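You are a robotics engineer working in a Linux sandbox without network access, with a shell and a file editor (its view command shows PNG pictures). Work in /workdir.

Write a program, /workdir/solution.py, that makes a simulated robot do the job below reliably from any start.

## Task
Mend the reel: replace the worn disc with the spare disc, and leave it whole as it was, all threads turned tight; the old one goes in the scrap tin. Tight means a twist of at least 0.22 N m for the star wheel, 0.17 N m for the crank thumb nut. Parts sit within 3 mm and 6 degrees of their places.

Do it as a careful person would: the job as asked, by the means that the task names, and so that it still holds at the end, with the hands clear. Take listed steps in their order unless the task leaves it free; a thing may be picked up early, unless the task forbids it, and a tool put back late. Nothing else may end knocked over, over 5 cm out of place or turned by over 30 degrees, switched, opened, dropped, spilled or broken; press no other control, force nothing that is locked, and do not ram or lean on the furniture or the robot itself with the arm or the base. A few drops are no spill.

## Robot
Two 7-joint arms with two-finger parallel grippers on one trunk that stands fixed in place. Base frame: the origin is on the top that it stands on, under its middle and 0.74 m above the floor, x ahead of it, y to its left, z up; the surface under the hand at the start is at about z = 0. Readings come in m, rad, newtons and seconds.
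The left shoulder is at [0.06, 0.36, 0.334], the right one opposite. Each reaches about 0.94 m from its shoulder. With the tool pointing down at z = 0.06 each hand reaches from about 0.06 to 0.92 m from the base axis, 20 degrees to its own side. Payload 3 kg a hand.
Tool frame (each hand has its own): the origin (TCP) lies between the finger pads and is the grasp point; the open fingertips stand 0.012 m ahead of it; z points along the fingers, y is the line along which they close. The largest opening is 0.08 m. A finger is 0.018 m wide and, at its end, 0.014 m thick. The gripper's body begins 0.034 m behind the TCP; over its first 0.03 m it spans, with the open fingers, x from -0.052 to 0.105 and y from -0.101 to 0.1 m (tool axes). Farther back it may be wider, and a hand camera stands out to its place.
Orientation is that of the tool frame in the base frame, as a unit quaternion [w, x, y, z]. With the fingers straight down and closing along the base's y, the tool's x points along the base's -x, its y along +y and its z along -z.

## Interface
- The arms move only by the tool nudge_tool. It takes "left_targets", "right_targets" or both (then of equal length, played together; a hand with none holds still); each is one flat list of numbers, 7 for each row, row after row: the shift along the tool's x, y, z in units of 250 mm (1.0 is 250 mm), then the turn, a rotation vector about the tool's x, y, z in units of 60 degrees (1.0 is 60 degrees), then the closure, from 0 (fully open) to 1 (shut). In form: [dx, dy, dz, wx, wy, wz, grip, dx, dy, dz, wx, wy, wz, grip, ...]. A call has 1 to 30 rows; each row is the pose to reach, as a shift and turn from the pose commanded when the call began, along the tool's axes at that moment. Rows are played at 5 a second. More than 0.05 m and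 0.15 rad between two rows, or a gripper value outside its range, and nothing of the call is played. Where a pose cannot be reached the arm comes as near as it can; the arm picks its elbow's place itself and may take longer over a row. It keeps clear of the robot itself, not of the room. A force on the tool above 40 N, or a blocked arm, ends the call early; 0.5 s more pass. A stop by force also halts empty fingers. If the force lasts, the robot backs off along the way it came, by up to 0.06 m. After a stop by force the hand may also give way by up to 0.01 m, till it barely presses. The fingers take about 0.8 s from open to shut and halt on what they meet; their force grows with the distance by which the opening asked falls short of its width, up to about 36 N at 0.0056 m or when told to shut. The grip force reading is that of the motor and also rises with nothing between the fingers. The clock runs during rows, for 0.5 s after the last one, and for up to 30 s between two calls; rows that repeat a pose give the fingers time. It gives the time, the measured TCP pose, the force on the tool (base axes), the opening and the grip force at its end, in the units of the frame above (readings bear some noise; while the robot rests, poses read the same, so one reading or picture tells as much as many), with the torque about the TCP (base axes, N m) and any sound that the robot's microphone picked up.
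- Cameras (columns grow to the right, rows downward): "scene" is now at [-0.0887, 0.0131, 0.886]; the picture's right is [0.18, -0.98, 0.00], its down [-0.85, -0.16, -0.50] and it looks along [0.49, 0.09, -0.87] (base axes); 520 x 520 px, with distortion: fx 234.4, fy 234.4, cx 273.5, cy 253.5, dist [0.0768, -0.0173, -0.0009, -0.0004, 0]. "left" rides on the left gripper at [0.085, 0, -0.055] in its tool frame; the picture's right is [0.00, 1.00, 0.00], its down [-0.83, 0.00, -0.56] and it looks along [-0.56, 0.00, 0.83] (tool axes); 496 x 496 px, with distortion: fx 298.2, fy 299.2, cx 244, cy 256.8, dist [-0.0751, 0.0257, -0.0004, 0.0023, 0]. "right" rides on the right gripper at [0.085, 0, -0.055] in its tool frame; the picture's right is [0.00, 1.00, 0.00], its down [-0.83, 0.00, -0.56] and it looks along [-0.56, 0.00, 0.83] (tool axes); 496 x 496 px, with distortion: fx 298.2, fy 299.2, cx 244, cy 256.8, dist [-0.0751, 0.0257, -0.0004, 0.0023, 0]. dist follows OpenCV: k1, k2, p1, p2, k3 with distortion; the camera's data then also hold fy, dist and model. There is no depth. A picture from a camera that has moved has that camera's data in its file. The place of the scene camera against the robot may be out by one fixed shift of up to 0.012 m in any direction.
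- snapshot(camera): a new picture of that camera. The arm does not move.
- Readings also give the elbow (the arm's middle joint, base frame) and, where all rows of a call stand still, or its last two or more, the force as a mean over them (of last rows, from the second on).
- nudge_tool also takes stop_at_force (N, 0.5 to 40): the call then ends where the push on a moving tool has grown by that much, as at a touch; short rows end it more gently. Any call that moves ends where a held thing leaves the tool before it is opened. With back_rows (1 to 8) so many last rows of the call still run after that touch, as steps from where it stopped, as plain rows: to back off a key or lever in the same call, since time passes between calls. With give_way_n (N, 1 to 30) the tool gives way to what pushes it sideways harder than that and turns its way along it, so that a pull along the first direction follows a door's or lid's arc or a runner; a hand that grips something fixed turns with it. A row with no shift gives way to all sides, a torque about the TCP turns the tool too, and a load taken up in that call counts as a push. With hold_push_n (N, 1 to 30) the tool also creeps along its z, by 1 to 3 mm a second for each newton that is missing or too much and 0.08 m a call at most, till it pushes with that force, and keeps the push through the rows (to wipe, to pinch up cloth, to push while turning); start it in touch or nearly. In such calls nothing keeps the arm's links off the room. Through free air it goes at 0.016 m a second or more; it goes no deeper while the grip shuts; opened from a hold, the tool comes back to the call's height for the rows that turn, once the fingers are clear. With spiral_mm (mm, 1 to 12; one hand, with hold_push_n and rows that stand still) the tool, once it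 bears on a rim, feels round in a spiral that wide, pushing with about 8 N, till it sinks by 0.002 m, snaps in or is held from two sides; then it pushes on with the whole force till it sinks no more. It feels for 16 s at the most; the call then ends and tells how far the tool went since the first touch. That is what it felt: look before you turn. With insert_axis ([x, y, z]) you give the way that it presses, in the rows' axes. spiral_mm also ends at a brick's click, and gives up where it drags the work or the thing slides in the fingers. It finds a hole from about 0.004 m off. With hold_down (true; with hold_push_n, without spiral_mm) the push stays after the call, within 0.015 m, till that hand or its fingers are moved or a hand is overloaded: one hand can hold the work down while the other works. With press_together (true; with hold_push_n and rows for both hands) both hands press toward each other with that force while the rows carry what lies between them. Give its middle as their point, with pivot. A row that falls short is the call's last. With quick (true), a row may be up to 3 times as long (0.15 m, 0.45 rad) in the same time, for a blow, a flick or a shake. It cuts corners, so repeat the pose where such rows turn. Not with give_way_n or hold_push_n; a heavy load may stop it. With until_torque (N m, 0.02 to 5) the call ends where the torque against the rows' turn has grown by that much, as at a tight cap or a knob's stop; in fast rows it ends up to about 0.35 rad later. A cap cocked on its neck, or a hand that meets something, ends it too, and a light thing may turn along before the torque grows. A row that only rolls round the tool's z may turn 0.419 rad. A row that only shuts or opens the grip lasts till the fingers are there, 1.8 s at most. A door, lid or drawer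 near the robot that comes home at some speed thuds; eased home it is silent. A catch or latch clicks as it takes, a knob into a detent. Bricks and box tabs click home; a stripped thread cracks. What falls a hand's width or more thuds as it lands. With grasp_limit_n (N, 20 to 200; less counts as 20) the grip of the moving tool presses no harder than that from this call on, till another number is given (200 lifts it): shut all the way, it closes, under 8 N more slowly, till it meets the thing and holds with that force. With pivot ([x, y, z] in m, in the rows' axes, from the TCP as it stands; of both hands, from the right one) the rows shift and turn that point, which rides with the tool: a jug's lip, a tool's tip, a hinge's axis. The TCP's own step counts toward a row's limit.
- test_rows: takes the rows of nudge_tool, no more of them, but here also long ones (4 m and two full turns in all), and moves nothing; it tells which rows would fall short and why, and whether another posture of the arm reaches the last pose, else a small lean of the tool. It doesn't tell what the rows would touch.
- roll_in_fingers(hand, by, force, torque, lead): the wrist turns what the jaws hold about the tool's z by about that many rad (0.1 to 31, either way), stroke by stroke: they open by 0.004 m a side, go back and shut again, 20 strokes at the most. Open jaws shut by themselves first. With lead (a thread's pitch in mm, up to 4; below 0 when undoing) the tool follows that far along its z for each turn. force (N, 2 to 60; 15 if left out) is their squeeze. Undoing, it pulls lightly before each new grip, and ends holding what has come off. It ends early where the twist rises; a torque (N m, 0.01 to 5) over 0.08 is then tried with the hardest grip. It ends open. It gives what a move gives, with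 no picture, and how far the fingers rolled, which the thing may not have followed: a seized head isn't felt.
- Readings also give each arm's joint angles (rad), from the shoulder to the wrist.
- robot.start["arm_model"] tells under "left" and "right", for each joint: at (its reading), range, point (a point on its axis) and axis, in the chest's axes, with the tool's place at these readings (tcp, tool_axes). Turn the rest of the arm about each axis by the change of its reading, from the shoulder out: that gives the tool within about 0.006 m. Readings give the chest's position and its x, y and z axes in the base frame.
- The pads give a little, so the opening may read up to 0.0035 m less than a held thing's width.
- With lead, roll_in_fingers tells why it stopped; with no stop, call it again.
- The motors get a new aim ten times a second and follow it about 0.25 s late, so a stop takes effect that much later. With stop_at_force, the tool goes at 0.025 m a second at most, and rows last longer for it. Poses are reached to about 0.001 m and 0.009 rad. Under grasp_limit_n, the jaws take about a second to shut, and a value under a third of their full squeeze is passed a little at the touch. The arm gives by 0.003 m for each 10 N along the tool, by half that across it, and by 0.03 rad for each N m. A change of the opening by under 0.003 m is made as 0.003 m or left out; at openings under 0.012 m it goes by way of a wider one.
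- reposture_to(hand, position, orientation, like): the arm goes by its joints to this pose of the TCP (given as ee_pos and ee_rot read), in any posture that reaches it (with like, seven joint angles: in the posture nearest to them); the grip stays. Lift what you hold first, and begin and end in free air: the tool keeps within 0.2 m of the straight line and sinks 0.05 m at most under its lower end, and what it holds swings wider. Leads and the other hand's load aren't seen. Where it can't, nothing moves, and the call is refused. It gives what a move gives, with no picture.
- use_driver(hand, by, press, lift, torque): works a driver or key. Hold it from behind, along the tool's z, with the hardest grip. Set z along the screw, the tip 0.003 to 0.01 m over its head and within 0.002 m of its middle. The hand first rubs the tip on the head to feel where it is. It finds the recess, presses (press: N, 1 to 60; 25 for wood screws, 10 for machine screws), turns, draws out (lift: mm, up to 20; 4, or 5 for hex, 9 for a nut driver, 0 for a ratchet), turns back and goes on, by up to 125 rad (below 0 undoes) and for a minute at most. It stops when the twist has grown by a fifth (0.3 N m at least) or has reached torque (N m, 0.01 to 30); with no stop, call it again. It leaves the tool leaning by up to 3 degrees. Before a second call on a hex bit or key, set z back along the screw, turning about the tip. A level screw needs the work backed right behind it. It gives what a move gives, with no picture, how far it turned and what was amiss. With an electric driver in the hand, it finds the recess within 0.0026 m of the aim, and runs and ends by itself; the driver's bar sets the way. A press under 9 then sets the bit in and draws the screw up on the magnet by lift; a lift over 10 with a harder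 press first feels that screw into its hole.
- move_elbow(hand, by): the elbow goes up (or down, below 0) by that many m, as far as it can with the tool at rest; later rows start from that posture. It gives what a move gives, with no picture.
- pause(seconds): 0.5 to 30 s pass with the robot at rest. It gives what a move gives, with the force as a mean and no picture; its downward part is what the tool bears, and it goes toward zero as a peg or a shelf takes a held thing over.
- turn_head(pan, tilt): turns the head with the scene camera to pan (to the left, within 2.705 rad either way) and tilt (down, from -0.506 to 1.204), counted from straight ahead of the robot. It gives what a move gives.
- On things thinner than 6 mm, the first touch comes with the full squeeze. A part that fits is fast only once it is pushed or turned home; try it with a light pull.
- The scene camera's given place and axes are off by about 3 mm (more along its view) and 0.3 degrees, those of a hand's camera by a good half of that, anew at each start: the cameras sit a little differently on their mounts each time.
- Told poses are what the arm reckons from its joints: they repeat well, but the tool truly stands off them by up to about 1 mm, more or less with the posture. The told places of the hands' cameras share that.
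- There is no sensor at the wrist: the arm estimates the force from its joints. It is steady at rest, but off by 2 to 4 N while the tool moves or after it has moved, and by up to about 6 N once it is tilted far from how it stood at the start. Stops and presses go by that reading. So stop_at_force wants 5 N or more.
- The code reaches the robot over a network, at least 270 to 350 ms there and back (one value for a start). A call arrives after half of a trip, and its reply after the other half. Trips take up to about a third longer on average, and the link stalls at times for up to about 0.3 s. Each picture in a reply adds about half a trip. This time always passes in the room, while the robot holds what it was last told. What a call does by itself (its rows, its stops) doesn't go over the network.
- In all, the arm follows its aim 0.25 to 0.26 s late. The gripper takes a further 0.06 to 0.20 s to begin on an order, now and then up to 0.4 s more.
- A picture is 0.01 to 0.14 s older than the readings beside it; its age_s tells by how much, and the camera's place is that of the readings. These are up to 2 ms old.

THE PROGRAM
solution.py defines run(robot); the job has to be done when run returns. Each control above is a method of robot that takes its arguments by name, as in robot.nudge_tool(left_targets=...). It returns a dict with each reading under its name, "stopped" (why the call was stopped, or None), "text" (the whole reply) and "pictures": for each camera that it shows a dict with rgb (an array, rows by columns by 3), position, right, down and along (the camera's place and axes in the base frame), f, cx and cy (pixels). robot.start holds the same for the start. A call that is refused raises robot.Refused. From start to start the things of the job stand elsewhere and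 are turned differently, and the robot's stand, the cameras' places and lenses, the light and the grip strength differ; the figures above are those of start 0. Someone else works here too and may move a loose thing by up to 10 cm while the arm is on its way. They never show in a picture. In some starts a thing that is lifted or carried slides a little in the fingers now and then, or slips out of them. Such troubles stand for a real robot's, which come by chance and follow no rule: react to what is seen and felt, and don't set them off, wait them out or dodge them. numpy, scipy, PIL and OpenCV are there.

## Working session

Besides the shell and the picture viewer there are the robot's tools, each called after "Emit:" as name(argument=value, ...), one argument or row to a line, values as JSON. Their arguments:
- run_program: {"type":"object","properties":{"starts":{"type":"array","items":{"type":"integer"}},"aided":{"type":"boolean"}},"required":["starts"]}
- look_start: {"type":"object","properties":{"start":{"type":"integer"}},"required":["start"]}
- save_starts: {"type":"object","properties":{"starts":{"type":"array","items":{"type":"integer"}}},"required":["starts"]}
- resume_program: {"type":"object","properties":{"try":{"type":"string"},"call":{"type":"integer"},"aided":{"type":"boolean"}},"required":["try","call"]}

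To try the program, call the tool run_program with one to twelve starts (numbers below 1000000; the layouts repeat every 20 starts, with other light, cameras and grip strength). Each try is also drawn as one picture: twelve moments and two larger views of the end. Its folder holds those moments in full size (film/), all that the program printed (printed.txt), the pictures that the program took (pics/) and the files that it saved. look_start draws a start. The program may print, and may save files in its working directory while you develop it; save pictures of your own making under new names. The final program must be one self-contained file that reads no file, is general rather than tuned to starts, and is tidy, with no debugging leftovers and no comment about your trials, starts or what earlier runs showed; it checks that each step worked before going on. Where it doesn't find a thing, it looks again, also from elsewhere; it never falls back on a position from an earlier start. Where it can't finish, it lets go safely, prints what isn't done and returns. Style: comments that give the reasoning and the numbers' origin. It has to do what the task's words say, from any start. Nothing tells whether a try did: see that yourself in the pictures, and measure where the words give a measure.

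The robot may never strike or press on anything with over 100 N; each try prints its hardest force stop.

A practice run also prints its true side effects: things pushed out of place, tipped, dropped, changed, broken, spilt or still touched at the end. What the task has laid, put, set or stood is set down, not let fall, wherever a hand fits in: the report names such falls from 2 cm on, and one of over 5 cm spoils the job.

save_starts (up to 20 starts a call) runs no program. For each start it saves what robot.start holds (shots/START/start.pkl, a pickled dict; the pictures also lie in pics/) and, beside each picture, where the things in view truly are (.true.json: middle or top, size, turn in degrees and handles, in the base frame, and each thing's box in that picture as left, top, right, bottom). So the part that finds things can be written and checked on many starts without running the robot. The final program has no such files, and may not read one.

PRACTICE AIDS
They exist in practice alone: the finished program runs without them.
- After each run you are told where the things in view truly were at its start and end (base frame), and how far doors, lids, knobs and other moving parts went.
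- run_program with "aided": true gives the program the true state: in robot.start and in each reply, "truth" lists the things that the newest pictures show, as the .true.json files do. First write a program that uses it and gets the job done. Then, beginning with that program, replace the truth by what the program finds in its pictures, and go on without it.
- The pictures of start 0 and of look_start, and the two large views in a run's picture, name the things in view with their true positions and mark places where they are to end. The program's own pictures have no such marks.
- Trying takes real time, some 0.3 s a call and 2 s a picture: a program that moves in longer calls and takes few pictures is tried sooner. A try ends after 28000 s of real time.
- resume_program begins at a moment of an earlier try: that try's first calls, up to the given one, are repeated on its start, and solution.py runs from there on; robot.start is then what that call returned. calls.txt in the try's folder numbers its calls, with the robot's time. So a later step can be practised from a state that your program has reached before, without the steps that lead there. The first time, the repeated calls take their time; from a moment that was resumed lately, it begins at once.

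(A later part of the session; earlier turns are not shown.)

```bash
cd /workdir; cat dev/cam.py dev/mont.py; cat tab.py; python3 tab.py
```

```text
import json,cv2,numpy as np
class Cam:
    def __init__(s,d,rgb=None):
        s.p=np.array(d['position'],float); s.R=np.c_[d['right'],d['down'],d['along']].astype(float)
        s.K=np.array([[d['f'],0,d['cx']],[0,d.get('fy',d['f']),d['cy']],[0,0,1.]]); s.D=np.array(d.get('dist',[0]*5),float)
        s.rgb=rgb if rgb is not None else d.get('rgb')
    def proj(s,P):
        P=np.asarray(P,float); c=(P-s.p)@s.R; z=np.maximum(c[...,2],1e-4); x=c[...,0]/z; y=c[...,1]/z; r=x*x+y*y
        k1,k2,p1,p2,k3=s.D; f=1+k1*r+k2*r*r+k3*r**3
        return np.stack([s.K[0,0]*(x*f+2*p1*x*y+p2*(r+2*x*x))+s.K[0,2], s.K[1,1]*(y*f+p1*(r+2*y*y)+2*p2*x*y)+s.K[1,2]],-1)
    def ray(s,uv):
        n=cv2.undistortPoints(np.asarray(uv,float).reshape(-1,1,2),s.K,s.D).reshape(-1,2)
        return np.c_[n,np.ones(len(n))]@s.R.T
    def onz(s,uv,z):
        r=s.ray(uv); return s.p+r*((z-s.p[2])/r[:,2])[:,None]
def load(f):
    f=f.replace('.png','')
    return Cam(json.load(open(f+'.json')),cv2.imread(f+'.png')[...,::-1].copy())
def ortho(c,o,u,v,ru,rv,res=0.0001,grid=0.005):
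    us=np.arange(ru[0],ru[1],res); vs=np.arange(rv[1],rv[0],-res)
    P=np.array(o)+us[None,:,None]*np.array(u)+vs[:,None,None]*np.array(v)
    m=c.proj(P).astype(np.float32); im=cv2.remap(c.rgb,m[...,0],m[...,1],cv2.INTER_CUBIC)[...,::-1].copy()
    im=(255*(im/255.)**0.7).astype(np.uint8)
    if grid:
        ov=im.copy()
        for a in np.arange(np.ceil(ru[0]/grid),ru[1]/grid)*grid:
            x=int(round((a-ru[0])/res)); cv2.line(ov,(x,0),(x,im.shape[0]),(0,255,0),1); cv2.putText(im,'%d'%round(a*1000),(x+2,12),0,0.4,(0,255,255),1)
        for a in np.arange(np.ceil(rv[0]/grid),rv[1]/grid)*grid:
            y=int(round((rv[1]-a)/res)); cv2.line(ov,(0,y),(im.shape[1],y),(0,255,0),1); cv2.putText(im,'%d'%round(a*1000),(2,y-2),0,0.4,(0,255,255),1)
        im=cv2.addWeighted(im,0.75,ov,0.25,0)
    return im
import sys,cv2,numpy as np
def mont(files,out,cols=3,scale=1.0,crop=None,rot=False):
    ims=[]
    for f in files:
        im=cv2.imread(f) if isinstance(f,str) else f
        if crop: im=im[crop[1]:crop[3],crop[0]:crop[2]]
        if rot: im=im[::-1,::-1]
        im=cv2.resize(im,None,fx=scale,fy=scale,interpolation=cv2.INTER_CUBIC)
        if isinstance(f,str): cv2.putText(im,'/'.join(f.split('/')[-3::2]).replace('.png',''),(3,14),0,0.5,(0,255,255),1)
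        ims.append(im)
    h=max(i.shape[0] for i in ims); w=max(i.shape[1] for i in ims)
    ims=[np.pad(i,((0,h-i.shape[0]),(0,w-i.shape[1]),(0,0))) for i in ims]
    while len(ims)%cols: ims.append(np.zeros_like(ims[0]))
    cv2.imwrite(out,np.vstack([np.hstack(ims[i:i+cols]) for i in range(0,len(ims),cols)]))
if __name__=='__main__':
    import argparse
    a=argparse.ArgumentParser(); a.add_argument('files',nargs='+'); a.add_argument('-o',default='/workdir/pics/m.png'); a.add_argument('-c',type=int,default=3); a.add_argument('-s',type=float,default=1); a.add_argument('--crop',type=int,nargs=4); a.add_argument('-r',action='store_true')
    a=a.parse_args(); mont(a.files,a.o,a.c,a.s,a.crop,a.r)
import json,pickle,glob
for s in range(20):
    T={}
    for c in ['scene','left','right']:
        for t in json.load(open(f'shots/{s}/pics/000_{c}.true.json'))['things']:
            T[t['name']]=t
    d=pickle.load(open(f'shots/{s}/start.pkl','rb'))
    print('==',s,d['left_ee_pos'],d['right_ee_pos'],d['chest position'],d['head pan, tilt'],d['pictures']['scene']['position'], d['pictures']['scene']['f'], d['pictures']['left']['f'],d['pictures']['left']['rgb'].shape)
    for n,t in sorted(T.items()):
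        print('   ',n,t.get('centre',t.get('top')),t['size'],t['yaw'],t.get('foot_top_z'))
== 0 [0.4711, 0.2354, 0.4083] [0.5384, -0.1457, 0.4312] [0.0001, -0.0001, 0.334] [0.182, 1.049] [-0.0887  0.0131  0.886 ] 234.4 298.2 (496, 496, 3)
    crank thumb nut [0.352, 0.1, 0.177] [0.025, 0.025, 0.016] -90.0 [0.169, 0.185]
    drag cover [0.352, 0.1, 0.115] [0.055, 0.054, 0.036] -90.0 [0.097, 0.133]
    leaflet [0.576, 0.19, 0.133] [0.42, 0.193, 0.265] -92.0 [0.0, 0.265]
    reel crank [0.352, 0.087, 0.18] [0.106, 0.022, 0.038] -90.0 [0.161, 0.199]
    scrap tin [0.417, -0.176, 0.014] [0.11, 0.09, 0.028] -106.0 [0.0, 0.028]
    spare disc [0.291, -0.066, 0.005] [0.046, 0.046, 0.009] 71.0 [0.0, 0.009]
    star wheel [0.352, 0.098, 0.154] [0.051, 0.053, 0.011] -90.0 [0.149, 0.16]
    troll scrap [0.417, -0.176, 0.004] [0.104, 0.084] -106.0 None
== 1 [0.4764, 0.2099, 0.4831] [0.5883, -0.2704, 0.3744] [0.0001, -0.0001, 0.334] [0.096, 0.986] [-0.0833  0.0074  0.8907] 253.2 298.2 (496, 496, 3)
    crank thumb nut [0.55, 0.002, 0.177] [0.025, 0.025, 0.016] 0.0 [0.169, 0.185]
    drag cover [0.55, 0.002, 0.115] [0.055, 0.054, 0.036] 0.0 [0.097, 0.133]
    leaflet [0.547, 0.297, 0.133] [0.42, 0.193, 0.265] -3.0 [0.0, 0.265]
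    reel crank [0.563, 0.002, 0.18] [0.106, 0.022, 0.038] 0.0 [0.161, 0.199]
    spacer sleeve [0.55, 0.002, 0.141] [0.018, 0.018, 0.016] 0.0 [0.133, 0.149]
    spare disc [0.777, -0.142, 0.005] [0.046, 0.046, 0.009] -66.0 [0.0, 0.009]
    star wheel [0.552, 0.002, 0.154] [0.051, 0.053, 0.011] 0.0 [0.149, 0.16]
    troll scrap [0.703, 0.055, 0.004] [0.104, 0.084] -143.0 None
== 2 [0.5676, 0.2144, 0.4645] [0.4933, -0.1785, 0.3909] [-0.0, -0.0001, 0.334] [0.03, 0.902] [-0.0772  0.0025  0.8975] 247.2 298.2 (496, 496, 3)
    crank thumb nut [0.55, 0.002, 0.177] [0.025, 0.025, 0.016] 0.0 [0.169, 0.185]
    drag cover [0.55, 0.002, 0.115] [0.055, 0.054, 0.036] 0.0 [0.097, 0.133]
    leaflet [0.465, 0.312, 0.133] [0.42, 0.193, 0.265] 3.0 [0.0, 0.265]
    reel crank [0.563, 0.002, 0.18] [0.106, 0.022, 0.038] 0.0 [0.161, 0.199]
    spacer sleeve [0.55, 0.002, 0.141] [0.018, 0.018, 0.016] 0.0 [0.133, 0.149]
    spare disc [0.554, -0.118, 0.005] [0.046, 0.046, 0.009] -75.0 [0.0, 0.009]
    star wheel [0.552, 0.002, 0.154] [0.051, 0.053, 0.011] 0.0 [0.149, 0.16]
    troll scrap [0.753, -0.048, 0.004] [0.104, 0.084] 172.0 None
== 3 [0.5073, 0.2849, 0.4722] [0.6112, -0.203, 0.4088] [-0.0001, -0.0, 0.334] [0.091, 1.107] [-0.0922  0.0062  0.882 ] 245.5 298.2 (496, 496, 3)
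    crank thumb nut [0.352, 0.1, 0.177] [0.025, 0.025, 0.016] -90.0 [0.169, 0.185]
    drag cover [0.352, 0.1, 0.115] [0.055, 0.054, 0.036] -90.0 [0.097, 0.133]
    leaflet [0.619, -0.011, 0.133] [0.42, 0.193, 0.265] -99.0 [0.0, 0.265]
    reel crank [0.352, 0.087, 0.18] [0.106, 0.022, 0.038] -90.0 [0.161, 0.199]
    spare disc [0.207, -0.069, 0.005] [0.046, 0.046, 0.009] 92.0 [0.0, 0.009]
    star wheel [0.352, 0.098, 0.154] [0.051, 0.053, 0.011] -90.0 [0.149, 0.16]
    troll scrap [0.406, -0.123, 0.004] [0.104, 0.084] -111.0 None
== 4 [0.537, 0.2734, 0.3993] [0.5759, -0.3116, 0.441] [0.0, -0.0001, 0.334] [-0.22, 0.997] [-0.0855 -0.0166  0.8898] 213.6 298.2 (496, 496, 3)
    crank thumb nut [0.55, 0.002, 0.177] [0.025, 0.025, 0.016] 0.0 [0.169, 0.185]
    drag cover [0.55, 0.002, 0.115] [0.055, 0.054, 0.036] 0.0 [0.097, 0.133]
    leaflet [0.642, 0.305, 0.133] [0.42, 0.193, 0.265] 2.0 [0.0, 0.265]
    reel crank [0.563, 0.002, 0.18] [0.106, 0.022, 0.038] 0.0 [0.161, 0.199]
    spacer sleeve [0.55, 0.002, 0.141] [0.018, 0.018, 0.016] 0.0 [0.133, 0.149]
    spare disc [0.699, -0.135, 0.005] [0.046, 0.046, 0.009] -60.0 [0.0, 0.009]
    star wheel [0.552, 0.002, 0.154] [0.051, 0.053, 0.011] 0.0 [0.149, 0.16]
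    troll scrap [0.712, 0.055, 0.004] [0.104, 0.084] 11.0 None
== 5 [0.4633, 0.2702, 0.4444] [0.5435, -0.1734, 0.4321] [0.0001, -0.0002, 0.334] [0.216, 1.011] [-0.0865  0.0163  0.8888] 210.4 298.2 (496, 496, 3)
    crank thumb nut [0.352, 0.1, 0.177] [0.025, 0.025, 0.016] -90.0 [0.169, 0.185]
    drag cover [0.352, 0.1, 0.115] [0.055, 0.054, 0.036] -90.0 [0.097, 0.133]
    leaflet [0.65, 0.019, 0.133] [0.42, 0.193, 0.265] -96.0 [0.0, 0.265]
    reel crank [0.352, 0.087, 0.18] [0.106, 0.022, 0.038] -90.0 [0.161, 0.199]
    spare disc [0.283, -0.096, 0.005] [0.046, 0.046, 0.009] 169.0 [0.0, 0.009]
    star wheel [0.352, 0.098, 0.154] [0.051, 0.053, 0.011] -90.0 [0.149, 0.16]
    troll scrap [0.424, -0.036, 0.004] [0.104, 0.084] -97.0 None
== 6 [0.5282, 0.1524, 0.4815] [0.4997, -0.1973, 0.4019] [-0.0, 0.0, 0.334] [-0.093, 0.88] [-0.0761 -0.0078  0.8993] 245.2 298.2 (496, 496, 3)
    crank thumb nut [0.55, 0.002, 0.177] [0.025, 0.025, 0.016] 0.0 [0.169, 0.185]
    drag cover [0.55, 0.002, 0.115] [0.055, 0.054, 0.036] 0.0 [0.097, 0.133]
    leaflet [0.539, 0.29, 0.133] [0.42, 0.193, 0.265] 4.0 [0.0, 0.265]
    reel crank [0.563, 0.002, 0.18] [0.106, 0.022, 0.038] 0.0 [0.161, 0.199]
    spacer sleeve [0.55, 0.002, 0.141] [0.018, 0.018, 0.016] 0.0 [0.133, 0.149]
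    spare disc [0.607, -0.113, 0.005] [0.046, 0.046, 0.009] 160.0 [0.0, 0.009]
    star wheel [0.552, 0.002, 0.154] [0.051, 0.053, 0.011] 0.0 [0.149, 0.16]
    troll scrap [0.718, -0.011, 0.004] [0.104, 0.084] -12.0 None
== 7 [0.5563, 0.3824, 0.4172] [0.629, -0.1377, 0.4527] [-0.0001, 0.0001, 0.3339] [0.003, 1.201] [-9.98e-02  2.00e-04  8.76e-01] 261.8 298.2 (496, 496, 3)
    crank thumb nut [0.352, 0.1, 0.177] [0.025, 0.025, 0.016] -90.0 [0.169, 0.185]
    drag cover [0.352, 0.1, 0.115] [0.055, 0.054, 0.036] -90.0 [0.097, 0.133]
    leaflet [0.62, 0.01, 0.133] [0.42, 0.193, 0.265] -75.0 [0.0, 0.265]
    reel crank [0.352, 0.087, 0.18] [0.106, 0.022, 0.038] -90.0 [0.161, 0.199]
    spare disc [0.272, 0.026, 0.005] [0.046, 0.046, 0.009] 23.0 [0.0, 0.009]
    star wheel [0.352, 0.098, 0.154] [0.051, 0.053, 0.011] -90.0 [0.149, 0.16]
    troll scrap [0.256, -0.161, 0.004] [0.104, 0.084] -147.0 None
== 8 [0.5828, 0.3625, 0.481] [0.4807, -0.0687, 0.3836] [-0.0001, -0.0001, 0.3342] [-0.127, 1.136] [-0.095  -0.0083  0.88  ] 197.7 298.2 (496, 496, 3)
    crank thumb nut [0.302, 0.15, 0.177] [0.025, 0.025, 0.016] -90.0 [0.169, 0.185]
    drag cover [0.302, 0.15, 0.115] [0.055, 0.054, 0.036] -90.0 [0.097, 0.133]
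    leaflet [0.559, 0.063, 0.133] [0.42, 0.193, 0.265] -88.0 [0.0, 0.265]
    reel crank [0.302, 0.137, 0.18] [0.106, 0.022, 0.038] -90.0 [0.161, 0.199]
    scrap tin [0.31, -0.026, 0.014] [0.11, 0.09, 0.028] 117.0 [0.0, 0.028]
    spare disc [0.304, -0.159, 0.005] [0.046, 0.046, 0.009] 125.0 [0.0, 0.009]
    star wheel [0.302, 0.148, 0.154] [0.051, 0.053, 0.011] -90.0 [0.149, 0.16]
    troll scrap [0.31, -0.026, 0.004] [0.104, 0.084] 117.0 None
== 9 [0.4324, 0.3822, 0.3878] [0.6258, -0.1156, 0.3785] [-0.0001, 0.0, 0.334] [-0.01, 1.084] [-9.020e-02 -7.000e-04  8.835e-01] 208.5 298.2 (496, 496, 3)
    crank thumb nut [0.302, 0.15, 0.177] [0.025, 0.025, 0.016] -90.0 [0.169, 0.185]
    drag cover [0.302, 0.15, 0.115] [0.055, 0.054, 0.036] -90.0 [0.097, 0.133]
    leaflet [0.572, 0.197, 0.133] [0.42, 0.193, 0.265] -86.0 [0.0, 0.265]
    reel crank [0.302, 0.137, 0.18] [0.106, 0.022, 0.038] -90.0 [0.161, 0.199]
    scrap tin [0.378, -0.116, 0.014] [0.11, 0.09, 0.028] -75.0 [0.0, 0.028]
    spare disc [0.332, 0.005, 0.005] [0.046, 0.046, 0.009] -41.0 [0.0, 0.009]
    star wheel [0.302, 0.148, 0.154] [0.051, 0.053, 0.011] -90.0 [0.149, 0.16]
    troll scrap [0.378, -0.116, 0.004] [0.104, 0.084] -75.0 None
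== 10 [0.5201, 0.272, 0.4647] [0.6341, -0.1548, 0.4573] [-0.0, -0.0, 0.334] [0.0, 1.093] [-9.090e-02  1.000e-04  8.829e-01] 212.2 298.2 (496, 496, 3)
    crank thumb nut [0.352, 0.1, 0.177] [0.025, 0.025, 0.016] -90.0 [0.169, 0.185]
    drag cover [0.352, 0.1, 0.115] [0.055, 0.054, 0.036] -90.0 [0.097, 0.133]
    leaflet [0.62, 0.169, 0.133] [0.42, 0.193, 0.265] -94.0 [0.0, 0.265]
    reel crank [0.352, 0.087, 0.18] [0.106, 0.022, 0.038] -90.0 [0.161, 0.199]
    spare disc [0.258, -0.078, 0.005] [0.046, 0.046, 0.009] 153.0 [0.0, 0.009]
    star wheel [0.352, 0.098, 0.154] [0.051, 0.053, 0.011] -90.0 [0.149, 0.16]
    troll scrap [0.387, -0.055, 0.004] [0.104, 0.084] 122.0 None
== 11 [0.5167, 0.404, 0.4637] [0.5663, -0.1026, 0.4829] [0.0001, 0.0001, 0.334] [-0.012, 1.079] [-0.0898 -0.0009  0.8839] 236.8 298.2 (496, 496, 3)
    crank thumb nut [0.352, 0.1, 0.177] [0.025, 0.025, 0.016] -90.0 [0.169, 0.185]
    drag cover [0.352, 0.1, 0.115] [0.055, 0.054, 0.036] -90.0 [0.097, 0.133]
    reel crank [0.352, 0.087, 0.18] [0.106, 0.022, 0.038] -90.0 [0.161, 0.199]
    spare disc [0.282, 0.08, 0.005] [0.046, 0.046, 0.009] 166.0 [0.0, 0.009]
    star wheel [0.352, 0.098, 0.154] [0.051, 0.053, 0.011] -90.0 [0.149, 0.16]
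    troll scrap [0.365, -0.131, 0.004] [0.104, 0.084] -166.0 None
== 12 [0.4918, 0.4943, 0.3752] [0.5287, -0.0839, 0.3945] [-0.0002, -0.0, 0.334] [0.164, 1.126] [-0.0944  0.0109  0.8807] 256.2 298.2 (496, 496, 3)
    crank thumb nut [0.352, 0.2, 0.177] [0.025, 0.025, 0.016] -90.0 [0.169, 0.185]
    drag cover [0.352, 0.2, 0.115] [0.055, 0.054, 0.036] -90.0 [0.097, 0.133]
    leaflet [0.622, 0.323, 0.133] [0.42, 0.193, 0.265] -97.0 [0.0, 0.265]
    reel crank [0.352, 0.187, 0.18] [0.106, 0.022, 0.038] -90.0 [0.161, 0.199]
    spare disc [0.414, 0.0, 0.005] [0.046, 0.046, 0.009] -119.0 [0.0, 0.009]
    star wheel [0.352, 0.198, 0.154] [0.051, 0.053, 0.011] -90.0 [0.149, 0.16]
    troll scrap [0.247, -0.135, 0.004] [0.104, 0.084] -29.0 None
== 13 [0.5348, 0.2764, 0.3916] [0.5853, -0.2356, 0.3882] [0.0002, -0.0002, 0.3339] [0.159, 1.089] [-0.0914  0.0109  0.8833] 197.3 298.2 (496, 496, 3)
    crank thumb nut [0.352, 0.1, 0.177] [0.025, 0.025, 0.016] -90.0 [0.169, 0.185]
    drag cover [0.352, 0.1, 0.115] [0.055, 0.054, 0.036] -90.0 [0.097, 0.133]
    leaflet [0.657, 0.139, 0.133] [0.42, 0.193, 0.265] -89.0 [0.0, 0.265]
    reel crank [0.352, 0.087, 0.18] [0.106, 0.022, 0.038] -90.0 [0.161, 0.199]
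    scrap tin [0.443, -0.056, 0.014] [0.11, 0.09, 0.028] 98.0 [0.0, 0.028]
    spare disc [0.32, -0.103, 0.005] [0.046, 0.046, 0.009] -94.0 [0.0, 0.009]
    star wheel [0.352, 0.098, 0.154] [0.051, 0.053, 0.011] -90.0 [0.149, 0.16]
    troll scrap [0.443, -0.056, 0.004] [0.104, 0.084] 98.0 None
== 14 [0.6229, 0.2129, 0.3807] [0.5354, -0.2278, 0.4239] [-0.0001, -0.0, 0.3341] [-0.033, 0.831] [-0.0728 -0.0029  0.9035] 202.1 298.2 (496, 496, 3)
    crank thumb nut [0.55, 0.002, 0.177] [0.025, 0.025, 0.016] 0.0 [0.169, 0.185]
    drag cover [0.55, 0.002, 0.115] [0.055, 0.054, 0.036] 0.0 [0.097, 0.133]
    leaflet [0.546, 0.27, 0.133] [0.42, 0.193, 0.265] -7.0 [0.0, 0.265]
    reel crank [0.563, 0.002, 0.18] [0.106, 0.022, 0.038] 0.0 [0.161, 0.199]
    spacer sleeve [0.55, 0.002, 0.141] [0.018, 0.018, 0.016] 0.0 [0.133, 0.149]
    spare disc [0.745, 0.009, 0.005] [0.046, 0.046, 0.009] -89.0 [0.0, 0.009]
    star wheel [0.552, 0.002, 0.154] [0.051, 0.053, 0.011] 0.0 [0.149, 0.16]
    troll scrap [0.879, -0.131, 0.004] [0.104, 0.084] 176.0 None
== 15 [0.555, 0.2869, 0.427] [0.6029, -0.2348, 0.4451] [0.0001, 0.0001, 0.334] [0.204, 0.986] [-0.0845  0.0157  0.8908] 233.8 298.2 (496, 496, 3)
    crank thumb nut [0.55, 0.002, 0.177] [0.025, 0.025, 0.016] 0.0 [0.169, 0.185]
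    drag cover [0.55, 0.002, 0.115] [0.055, 0.054, 0.036] 0.0 [0.097, 0.133]
    leaflet [0.589, 0.256, 0.133] [0.42, 0.193, 0.265] -16.0 [0.0, 0.265]
    reel crank [0.563, 0.002, 0.18] [0.106, 0.022, 0.038] 0.0 [0.161, 0.199]
    spacer sleeve [0.55, 0.002, 0.141] [0.018, 0.018, 0.016] 0.0 [0.133, 0.149]
    spare disc [0.667, 0.029, 0.005] [0.046, 0.046, 0.009] 87.0 [0.0, 0.009]
    star wheel [0.552, 0.002, 0.154] [0.051, 0.053, 0.011] 0.0 [0.149, 0.16]
    troll scrap [0.601, -0.104, 0.004] [0.104, 0.084] -156.0 None
== 16 [0.4653, 0.2956, 0.393] [0.5594, -0.13, 0.3924] [0.0002, -0.0001, 0.3339] [-0.028, 1.192] [-0.0991 -0.0016  0.8765] 259.4 298.2 (496, 496, 3)
    crank thumb nut [0.302, 0.15, 0.177] [0.025, 0.025, 0.016] -90.0 [0.169, 0.185]
    drag cover [0.302, 0.15, 0.115] [0.055, 0.054, 0.036] -90.0 [0.097, 0.133]
    leaflet [0.521, 0.271, 0.133] [0.42, 0.193, 0.265] -87.0 [0.0, 0.265]
    reel crank [0.302, 0.137, 0.18] [0.106, 0.022, 0.038] -90.0 [0.161, 0.199]
    scrap tin [0.409, -0.123, 0.014] [0.11, 0.09, 0.028] -114.0 [0.0, 0.028]
    spare disc [0.276, 0.002, 0.005] [0.046, 0.046, 0.009] -100.0 [0.0, 0.009]
    star wheel [0.302, 0.148, 0.154] [0.051, 0.053, 0.011] -90.0 [0.149, 0.16]
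    troll scrap [0.409, -0.123, 0.004] [0.104, 0.084] -114.0 None
== 17 [0.5441, 0.1973, 0.4681] [0.4843, -0.2329, 0.4052] [0.0001, 0.0, 0.334] [0.079, 0.85] [-0.0741  0.0067  0.902 ] 267.8 298.2 (496, 496, 3)
    crank thumb nut [0.55, 0.002, 0.177] [0.025, 0.025, 0.016] 0.0 [0.169, 0.185]
    drag cover [0.55, 0.002, 0.115] [0.055, 0.054, 0.036] 0.0 [0.097, 0.133]
    leaflet [0.53, 0.306, 0.133] [0.42, 0.193, 0.265] 4.0 [0.0, 0.265]
    reel crank [0.563, 0.002, 0.18] [0.106, 0.022, 0.038] 0.0 [0.161, 0.199]
    spacer sleeve [0.55, 0.002, 0.141] [0.018, 0.018, 0.016] 0.0 [0.133, 0.149]
    spare disc [0.719, -0.126, 0.005] [0.046, 0.046, 0.009] 104.0 [0.0, 0.009]
    star wheel [0.552, 0.002, 0.154] [0.051, 0.053, 0.011] 0.0 [0.149, 0.16]
    troll scrap [0.712, 0.086, 0.004] [0.104, 0.084] -172.0 None
== 18 [0.4356, 0.2864, 0.4809] [0.5186, -0.1343, 0.4086] [0.0001, 0.0001, 0.334] [-0.086, 1.183] [-0.0985 -0.0053  0.877 ] 196.3 298.2 (496, 496, 3)
    crank thumb nut [0.302, 0.05, 0.177] [0.025, 0.025, 0.016] -90.0 [0.169, 0.185]
    drag cover [0.302, 0.05, 0.115] [0.055, 0.054, 0.036] -90.0 [0.097, 0.133]
    leaflet [0.577, 0.157, 0.133] [0.42, 0.193, 0.265] -106.0 [0.0, 0.265]
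    reel crank [0.302, 0.037, 0.18] [0.106, 0.022, 0.038] -90.0 [0.161, 0.199]
    spare disc [0.313, -0.058, 0.005] [0.046, 0.046, 0.009] 117.0 [0.0, 0.009]
    star wheel [0.302, 0.048, 0.154] [0.051, 0.053, 0.011] -90.0 [0.149, 0.16]
    troll scrap [0.172, 0.004, 0.004] [0.104, 0.084] 115.0 None
== 19 [0.5889, 0.26, 0.3936] [0.586, -0.2268, 0.4366] [0.0001, -0.0001, 0.3341] [-0.009, 1.077] [-8.96e-02 -6.00e-04  8.84e-01] 256.3 298.2 (496, 496, 3)
    crank thumb nut [0.352, 0.1, 0.177] [0.025, 0.025, 0.016] -90.0 [0.169, 0.185]
    drag cover [0.352, 0.1, 0.115] [0.055, 0.054, 0.036] -90.0 [0.097, 0.133]
    leaflet [0.614, 0.1, 0.133] [0.42, 0.193, 0.265] -78.0 [0.0, 0.265]
    reel crank [0.352, 0.087, 0.18] [0.106, 0.022, 0.038] -90.0 [0.161, 0.199]
    spare disc [0.425, -0.081, 0.005] [0.046, 0.046, 0.009] 88.0 [0.0, 0.009]
    star wheel [0.352, 0.098, 0.154] [0.051, 0.053, 0.011] -90.0 [0.149, 0.16]
    troll scrap [0.313, -0.13, 0.004] [0.104, 0.084] 4.0 None
```

```bash
cd /workdir; cat dev/lib1.py; cat dev/e13.py dev/e15.py dev/e16.py; ls runs/*/pics | head -150 | tr '\n' ' '; ls pics
```

```text
import numpy as np, cv2, time
from scipy.spatial.transform import Rotation as Rot, Slerp

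def down(yaw):
    """fingers down; yaw 0: camera toward the base"""
    return Rot.from_euler('z', yaw).as_matrix() @ np.diag([-1., 1., -1.])
CAM_P = np.array([0.085, 0, -0.055])
CAM_R = np.array([[0, 1, 0], [-0.8262, 0, -0.5634], [-0.5634, 0, 0.8262]]).T
def look_pose(eye, at, right):
    a = np.array(at, float) - eye; a /= np.linalg.norm(a)
    r = np.array(right, float); r -= a * (r @ a); r /= np.linalg.norm(r)
    C = np.c_[r, np.cross(a, r), a]
    R = C @ CAM_R.T
    return np.array(eye) - R @ CAM_P, Rot.from_matrix(R).as_matrix()

class Arm:
    def __init__(s, robot, side):
        s.r = robot; s.side = side; s.last = robot.start
        s.sync(); s.grip = 1 - min(1, s.last[side + '_opening'] / 0.08)
        if s.grip < 0.01: s.grip = 0
    def meas(s):
        q = s.last[s.side + '_ee_rot']
        return np.array(s.last[s.side + '_ee_pos']), Rot.from_quat([q[1], q[2], q[3], q[0]]).as_matrix()
    def sync(s):
        s.p, s.R = s.meas()
    def g(s, k): return s.last[s.side + '_' + k]
    def rows(s, poses):
        out = []
        for p, R, g in poses:
            out += list(s.R.T @ (p - s.p) / 0.25) + list(Rot.from_matrix(s.R.T @ R).as_rotvec() / (np.pi / 3)) + [g]
        return [float(v) for v in out]
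    def play(s, poses, **kw):
        s.last = s.r.nudge_tool(**{s.side + '_targets': s.rows(poses)}, **kw)
        s.grip = poses[-1][2]
        if s.last['stopped'] and "row's line" in s.last['stopped']:
            d = poses[-1][0] - s.p; d /= np.linalg.norm(d) + 1e-12
            s.p = s.p + d * (d @ (s.meas()[0] - s.p))
        elif s.last['stopped']:
            s.sync()
        else:
            s.p, s.R = poses[-1][0].copy(), poses[-1][1].copy()
        return s.last
    def goto(s, p=None, R=None, grip=None, step=0.04, rstep=0.13, hold=0, **kw):
        p = s.p.copy() if p is None else np.array(p, float); R = s.R.copy() if R is None else R
        grip = s.grip if grip is None else grip
        rv = Rot.from_matrix(s.R.T @ R).as_rotvec()
        n = int(max(1, np.ceil(np.linalg.norm(p - s.p) / step), np.ceil(np.linalg.norm(rv) / rstep)))
        poses = [(s.p + (p - s.p) * i / n, s.R @ Rot.from_rotvec(rv * i / n).as_matrix(), grip) for i in range(1, n + 1)]
        poses += [poses[-1]] * hold
        while poses:
            k = min(30, max(1, int(2.9 / max(1e-6, np.linalg.norm(rv) / n))))
            s.play(poses[:k], **kw); poses = poses[k:]
            if s.last['stopped']: break
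        return s.last
    def free(s, p=None, R=None, grip=None, tol=None, **kw):
        p = s.p.copy() if p is None else np.array(p, float); R = s.R.copy() if R is None else R
        s.goto(p, R, grip, **kw)
        if np.linalg.norm(s.meas()[0] - p) > 0.01: raise RuntimeError('short %s %s' % (s.p, p))
    def show(s, tag=''):
        p, R = s.meas()
        f = lambda v, n=1: ' '.join('%.*f' % (n, x) for x in v)
        print(tag, 't%.0f' % s.last['t'], 'p', f(p * 1000), 'e', f((p - s.p) * 1000), 'yaw %.1f' % np.degrees(np.arctan2(-R[0,1], R[1,1])), 'dy %.1f' % np.degrees(Rot.from_matrix(R @ s.R.T).as_rotvec()[2]),
              'F', f(s.g('force')), 'Tz', s.g('torque')[2], 'w %.1f' % (s.g('opening') * 1000), 'ff', s.g('finger_force'), (s.last["stopped"] or "")[27:75], s.last.get('sound', ''))
D = np.radians
def G(w): return float(np.clip(1 - w / 0.08, 0, 1))
def V(*a): return np.array(a, float)
def tr(r, *names):
    for t in r.get('truth', []):
        if any(n in t['name'] for n in names) or not names: print('   ', t['name'], t.get('centre'), t.get('size'), t.get('yaw'), t.get('tilt'), t.get('foot_top_z'))
def arc(c, y0, y1, z0, z1, g, off=V(0,0,0), step=8.0):
    n = int(np.ceil(abs(y1 - y0) / step))
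    return [(V(c[0], c[1], z0 + (z1 - z0) * i / n) + down(D(y0 + (y1 - y0) * i / n)) @ off, down(D(y0 + (y1 - y0) * i / n)), g) for i in range(1, n + 1)]

def setdown(A, xy, z, yaw, w, top=0.26):
    A.free(V(A.p[0], A.p[1], top)); A.free(V(xy[0], xy[1], top), down(D(yaw))); A.free(V(xy[0], xy[1], z + 0.008), down(D(yaw)))
    A.goto(V(xy[0], xy[1], z - 0.001), down(D(yaw)), step=0.005, hold=2); A.show('down')
    A.goto(grip=G(w)); A.free(V(xy[0], xy[1], z + 0.04)); r = A.r.snapshot(camera='right')
    A.free(V(xy[0], xy[1], top))
    return r

Q0 = [0.63, 0.215, 0.377, 2.231, -0.122, 0.716, -0.47]
def quat(R):
    q = Rot.from_matrix(R).as_quat(); return [float(q[3]), float(q[0]), float(q[1]), float(q[2])]
def home(A, c, yaw=90):
    A.last = A.r.reposture_to(hand='right', position=[c[0], c[1], 0.30], orientation=quat(down(D(yaw))), like=Q0); A.sync(); A.show('home'); print(A.g('joint angles'))
def tilted(az, tilt):
    """fingers point toward azimuth az, camera on top"""
    return down(D(az + 180)) @ Rot.from_euler('y', D(tilt)).as_matrix()
class Kin:
    def __init__(s, m, chest):
        s.at = np.array(m['at']); s.lim = np.array(m['range']); s.pt = np.array(m['point']) + chest
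        s.ax = np.array(m['axis']); s.ax /= np.linalg.norm(s.ax, axis=1)[:, None]
        s.tcp = np.array(m['tcp']) + chest; s.R0 = Rot.from_matrix(np.array(m['tool_axes']).T).as_matrix()
    def fk(s, q):
        R = np.eye(3); t = np.zeros(3); pts = []; axs = []
        for i in range(7):
            p = R @ s.pt[i] + t; a = R @ s.ax[i]; pts.append(p); axs.append(a)
            M = cv2.Rodrigues(a * (q[i] - s.at[i]))[0]
            R = M @ R; t = M @ (t - p) + p
        return R @ s.tcp + t, R @ s.R0, np.array(pts), np.array(axs)
    def ik(s, p, R, seed, pref=None):
        q = np.array(seed, float); lo = s.lim[:, 0] + 0.08; hi = s.lim[:, 1] - 0.08
        for it in range(80):
            p1, R1, pts, axs = s.fk(q)
            e = np.r_[p - p1, 0.3 * cv2.Rodrigues(R @ R1.T)[0].ravel()]
            J = np.r_[np.cross(axs, p1 - pts).T, 0.3 * axs.T]
            Ji = J.T @ np.linalg.inv(J @ J.T + 1e-4 * np.eye(6))
            g = np.zeros(7); g[2] = -0.3 * q[2]
            g += 0.5 * (np.maximum(0, lo + 0.3 - q) - np.maximum(0, q - hi + 0.3))
            dq = Ji @ e + (g - Ji @ (J @ g)) * (it < 50)
            q = np.clip(q + dq * min(1, 0.4 / (np.abs(dq).max() + 1e-9)), lo, hi)
        return q, np.linalg.norm(e)
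def seed(p, R):
    az = np.arctan2(p[1] + 0.36, p[0] - 0.06); yaw = np.arctan2(-R[0, 1], R[1, 1])
    q7 = (az - yaw + 0.8 + np.pi) % (2 * np.pi) - np.pi - 0.8
    return [az, 0.1, 0, 2.1, 0, 1.0, q7]
def swing(A, p, R):
    K = Kin(ARM, V(0, 0, 0.334)); q, e = K.ik(np.array(p), R, seed(p, R)); print('ik', q.round(2), round(e, 4))
    A.last = A.r.reposture_to(hand='right', position=[float(v) for v in p], orientation=quat(R), like=[float(v) for v in q]); A.p, A.R = np.array(p, float), R; print('   ', A.g('joint angles'))
def padpose(P, az, tilt=45):
    R = tilted(az, tilt); return np.array(P) - 0.003 * R[:, 2], R
ARM = {'at': [0.32463, -0.12095, 0.09111, 1.95302, 0.01187, 1.30812, 0.41347], 'range': [[-2.86234, 2.86234], [-1.72788, 1.72788], [-2.86234, 2.86234], [0.10472, 3.03687], [-2.86234, 2.86234], [-0.57596, 3.12414], [-3.64774, 2.07694]], 'point': [[0.06, -0.36, 0.0], [0.06, -0.36, 0.0], [0.0239, -0.3722, 0.3137], [0.0988, -0.339, 0.3236], [0.4578, -0.1811, 0.304], [0.4578, -0.1811, 0.304], [0.5385, -0.1458, 0.1971]], 'axis': [[0.0, 0.0, 1.0], [-0.3189, 0.9478, 0.0], [-0.1144, -0.0385, 0.9927], [-0.4031, 0.9151, -0.011], [0.8851, 0.3869, -0.2587], [-0.4004, 0.9164, 0.0005], [0.0008, 0.0009, -1.0]], 'slides': [False, False, False, False, False, False, False], 'tcp': [0.5386, -0.1457, 0.0971], 'tool_axes': [[-1.0, 0.0015, -0.0008], [0.0015, 1.0, 0.0009], [0.0008, 0.0009, -1.0]]}
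def tset(A, xy, z, az, w):
    """tilted set-down; z is the pad centre's height"""
    p, R = padpose(V(xy[0], xy[1], 0.24), az); swing(A, p, R)
    A.free(*padpose(V(xy[0], xy[1], z + 0.008), az)); A.goto(*padpose(V(xy[0], xy[1], z - 0.003), az), step=0.003, stop_at_force=5); A.show('set')
    A.goto(grip=G(w)); A.sync(); A.free(*padpose(V(xy[0], xy[1], z + 0.03), az)); r = A.r.snapshot(camera='right')
    A.free(*padpose(V(xy[0], xy[1], 0.24), az)); return r
def st(A): 
    return (A.last['stopped'] or '')
def spiral(A, mm=3, push=6):
    ax = [float(v) for v in A.R.T @ V(0,0,-1)]
    A.play([(A.p, A.R, 1)] * 2, hold_push_n=push, spiral_mm=mm, insert_axis=ax); A.sync(); A.show('spiral')
def lift(A, z1):
    for k in range(6):
        A.goto(V(A.p[0], A.p[1], z1), step=0.003, stop_at_force=6); A.show('  lift')
        if not A.last['stopped']: return
        p = A.p + [0,0,0.002]
        A.play([(p + [0.0015*np.cos(a), 0.0015*np.sin(a), 0], A.R, 1) for a in np.repeat(np.arange(4)*np.pi/2, 2)] + [(p, A.R, 1)]); A.show('  wig'); A.sync()
def insert(A, zseat):
    for k in range(6):
        A.goto(V(A.p[0], A.p[1], zseat - 0.003), step=0.004, stop_at_force=5); A.show('down')
        if A.p[2] < zseat + 0.002: break
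        spiral(A)
        if A.p[2] < zseat + 0.002: break
def run(robot):
    A = Arm(robot, 'right'); A.grip = 1
    c = np.array([0.352, 0.1, 0]); az = 0
    PS = (0.52, -0.19)
    tset(A, PS, 0.0135, 0+90, 0.06)
    swing(A, *padpose(c + [0,0,0.24], az)); A.goto(grip=G(0.06))
    A.free(*padpose(c + [0,0,0.16], az)); robot.snapshot(camera='right')
    A.goto(*padpose(c + [0,0,0.1095], az), step=0.005, stop_at_force=8, hold=1); A.show('at disc'); robot.snapshot(camera='right')
    A.goto(grip=1); A.show('shut'); A.sync()
    lift(A, 0.2); tr(robot.snapshot(camera='right'), 'worn')
    tset(A, (0.417, -0.176), 0.022, 90, 0.056); tr(robot.snapshot(camera='right'), 'worn')
    s = V(0.291, -0.066, 0)
    swing(A, *padpose(s + [0,0,0.2], 150)); A.goto(grip=G(0.06))
    A.free(*padpose(s + [0,0,0.06], 150)); robot.snapshot(camera='right')
    A.goto(*padpose(s + [0,0,0.010], 150), step=0.003, stop_at_force=5); A.show('touch')
    A.goto(A.p + [0,0,0.0012], hold=1); A.show('up'); A.goto(grip=1); A.show('shut'); A.sync()
    A.free(A.p + [0,0,0.15]); tr(robot.snapshot(camera='right'), 'spare')
    swing(A, *padpose(c + [0,0,0.24], az)); A.free(*padpose(c + [0,0,0.195], az), tol=0.0005); tr(robot.snapshot(camera='right'), 'spare')
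    insert(A, 0.1115); tr(robot.snapshot(camera='right'), 'spare')
    A.goto(grip=G(0.06)); A.free(A.p + [0,0,0.1]); tr(robot.snapshot(camera='right'), 'spare')
def nut(robot):
    tr(robot.snapshot(camera='right'), 'nut', 'crank')
def run(robot):
    A = Arm(robot, 'right'); A.grip = 1
    c = np.array([0.3524, 0.1002, 0])
    P = lambda z, y, g: (c + [0,0,z], down(D(y)), g)
    z = A.p[2] - 0.0015
    A.goto(*P(z, 130, 1)[:2], hold=1); A.show('press')
    A.play(arc(c, 130, 50, z, z, 1, step=10)); A.show('first'); nut(robot)
    A.play([P(z + 0.003, 50, 1)] * 3); A.show('pull'); nut(robot)
    A.play([P(z, 50, 1)] * 2); 
    z = 0.1875
    for k in range(30):
        A.play([P(z, 50, G(0.033))] + arc(c, 50, 130, z, z, G(0.033), step=20) + [P(z, 130, G(0.033))] + [P(z, 130, 1)] * 2); A.sync(); A.show('  shut')
        cc = A.p.copy()
        A.play(arc(cc, 130, 50, cc[2], cc[2] - 0.0003, 1, step=8 if k < 12 else 4) + [(cc - [0,0,0.0003], down(D(50)), 1)], until_torque=0.3); A.show('stroke %d' % k)
        if k % 3 == 0 or k > 14: nut(robot)
        if A.last['stopped']: break
        A.goto(grip=G(0.033)); A.sync()
        z = max(0.184, z - 0.00028)
    for i in range(16):
        A.goto(R=Rot.from_euler('z', D(-1.5)).as_matrix() @ A.R, hold=2); A.show('step'); print('      ', A.g('torque'), A.last.get('right_mean force'))
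        if i % 3 == 2: nut(robot)
    print(A.last['text'])
def nut(robot):
    T = {t['name']: t for t in robot.snapshot(camera='right')['truth']}
    n = T.get('crank thumb nut', {}); print('        nut', n.get('yaw'), n.get('foot_top_z'), 'crank', T.get('reel crank', {}).get('yaw'))
def run(robot):
    A = Arm(robot, 'right'); A.grip = 1
    print(A.g('joint angles'))
    c = np.array([0.3524, 0.1002, 0]); a, b = 126, 54
    P = lambda z, y, g: (c + [0,0,z], down(D(y)), g)
    A.goto(c + [0,0,0.28]); swing(A, c + [0,0,0.27], down(D(a))); A.show('swung')
    A.goto(c + [0,0,0.2]); A.show('above'); nut(robot)
    A.goto(c + [0,0,0.18], step=0.002, stop_at_force=5); A.show('touch'); nut(robot)
    z = A.p[2] - 0.001
    A.play(arc(c, a, b, z, z, 1, step=9)); A.show('first'); nut(robot)
    z = 0.1885
    for k in range(34):
        zz = A.p[2]
        A.play([P(zz, b, G(0.033))] + arc(c, b, a, zz, z, G(0.033), step=24) + [P(z, a, G(0.033))] + [P(z, a, 1)]); A.show('  shut')
        A.play(arc(c, a, b, z, z, 1, step=12 if k < 12 else 4), until_torque=0.3); A.show('stroke %d' % k)
        nut(robot)
        if A.last['stopped']: break
        z = max(0.184, z - 0.00025)
    print(A.g('joint angles'))
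runs/002_start1/pics: 000_left.json 000_left.png 000_right.json 000_right.png 000_scene.json 000_scene.png  runs/003_start0/pics: 000_left.json 000_left.png 000_right.json 000_right.png 000_scene.json 000_scene.png 002_left.json 002_left.png 004_left.json 004_left.png 007_left.json 007_left.png 009_left.json 009_left.png 011_left.json 011_left.png 014_left.json 014_left.png 019_left.json 019_left.png  runs/004_start0/pics: 000_left.json 000_left.png 000_right.json 000_right.png 000_scene.json 000_scene.png 002_left.json 002_left.png 004_left.json 004_left.png 010_left.json 010_left.png 013_left.json 013_left.png 021_right.json 021_right.png 023_right.json 023_right.png 024_left.json 024_left.png 027_right.json 027_right.png 028_left.json 028_left.png 030_right.json 030_right.png  runs/005_start0/pics: 000_left.json 000_left.png 000_right.json 000_right.png 000_scene.json 000_scene.png 009_left.json 009_left.png 010_right.json 010_right.png 053_left.json 053_left.png 054_right.json 054_right.png  runs/006_start0/pics: 000_left.json 000_left.png 000_right.json 000_right.png 000_scene.json 000_scene.png 060_right.json 060_right.png 062_right.json 062_right.png 070_right.json 070_right.png 074_right.json 074_right.png 077_right.json 077_right.png 084_right.json 084_right.png 091_right.json 091_right.png 096_right.json 096_right.png 098_right.json 098_right.png  runs/007_start0/pics: 085_right.json 085_right.png 359_right.json 359_right.png 363_right.json 363_right.png 365_right.json 365_right.png  runs/008_start0/pics: 086_right.json 086_right.png 094_right.json 094_right.png 126_right.json 126_right.png 130_right.json 130_right.png 158_right.json 158_right.png 185_right.json 185_right.png 199_right.json 199_right.png 202_right.json 202_right.png  runs/009_start0/pics: 203_right.json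 203_right.png 210_right.json 210_right.png 216_right.json 216_right.png 222_right.json 222_right.png 225_right.json 225_right.png 233_right.json 233_right.png 237_left.json 237_left.png 239_left.json 239_left.png 241_left.json 241_left.png  runs/010_start0/pics: 247_right.json all_scene.png
m.png
m1.png
m2.png
```

```bash
cd /workdir; python3 dev/mont.py $(for s in 0 1 2 7 11 14 15 18 12; do echo shots/$s/pics/000_scene.png; done) -c 3 -o pics/m.png; python3 dev/mont.py $(for s in 0 1 2 7 11 14 15 18 12; do echo shots/$s/pics/000_right.png; done) -c 3 -o pics/m2.png
```

```text
(no output)
```

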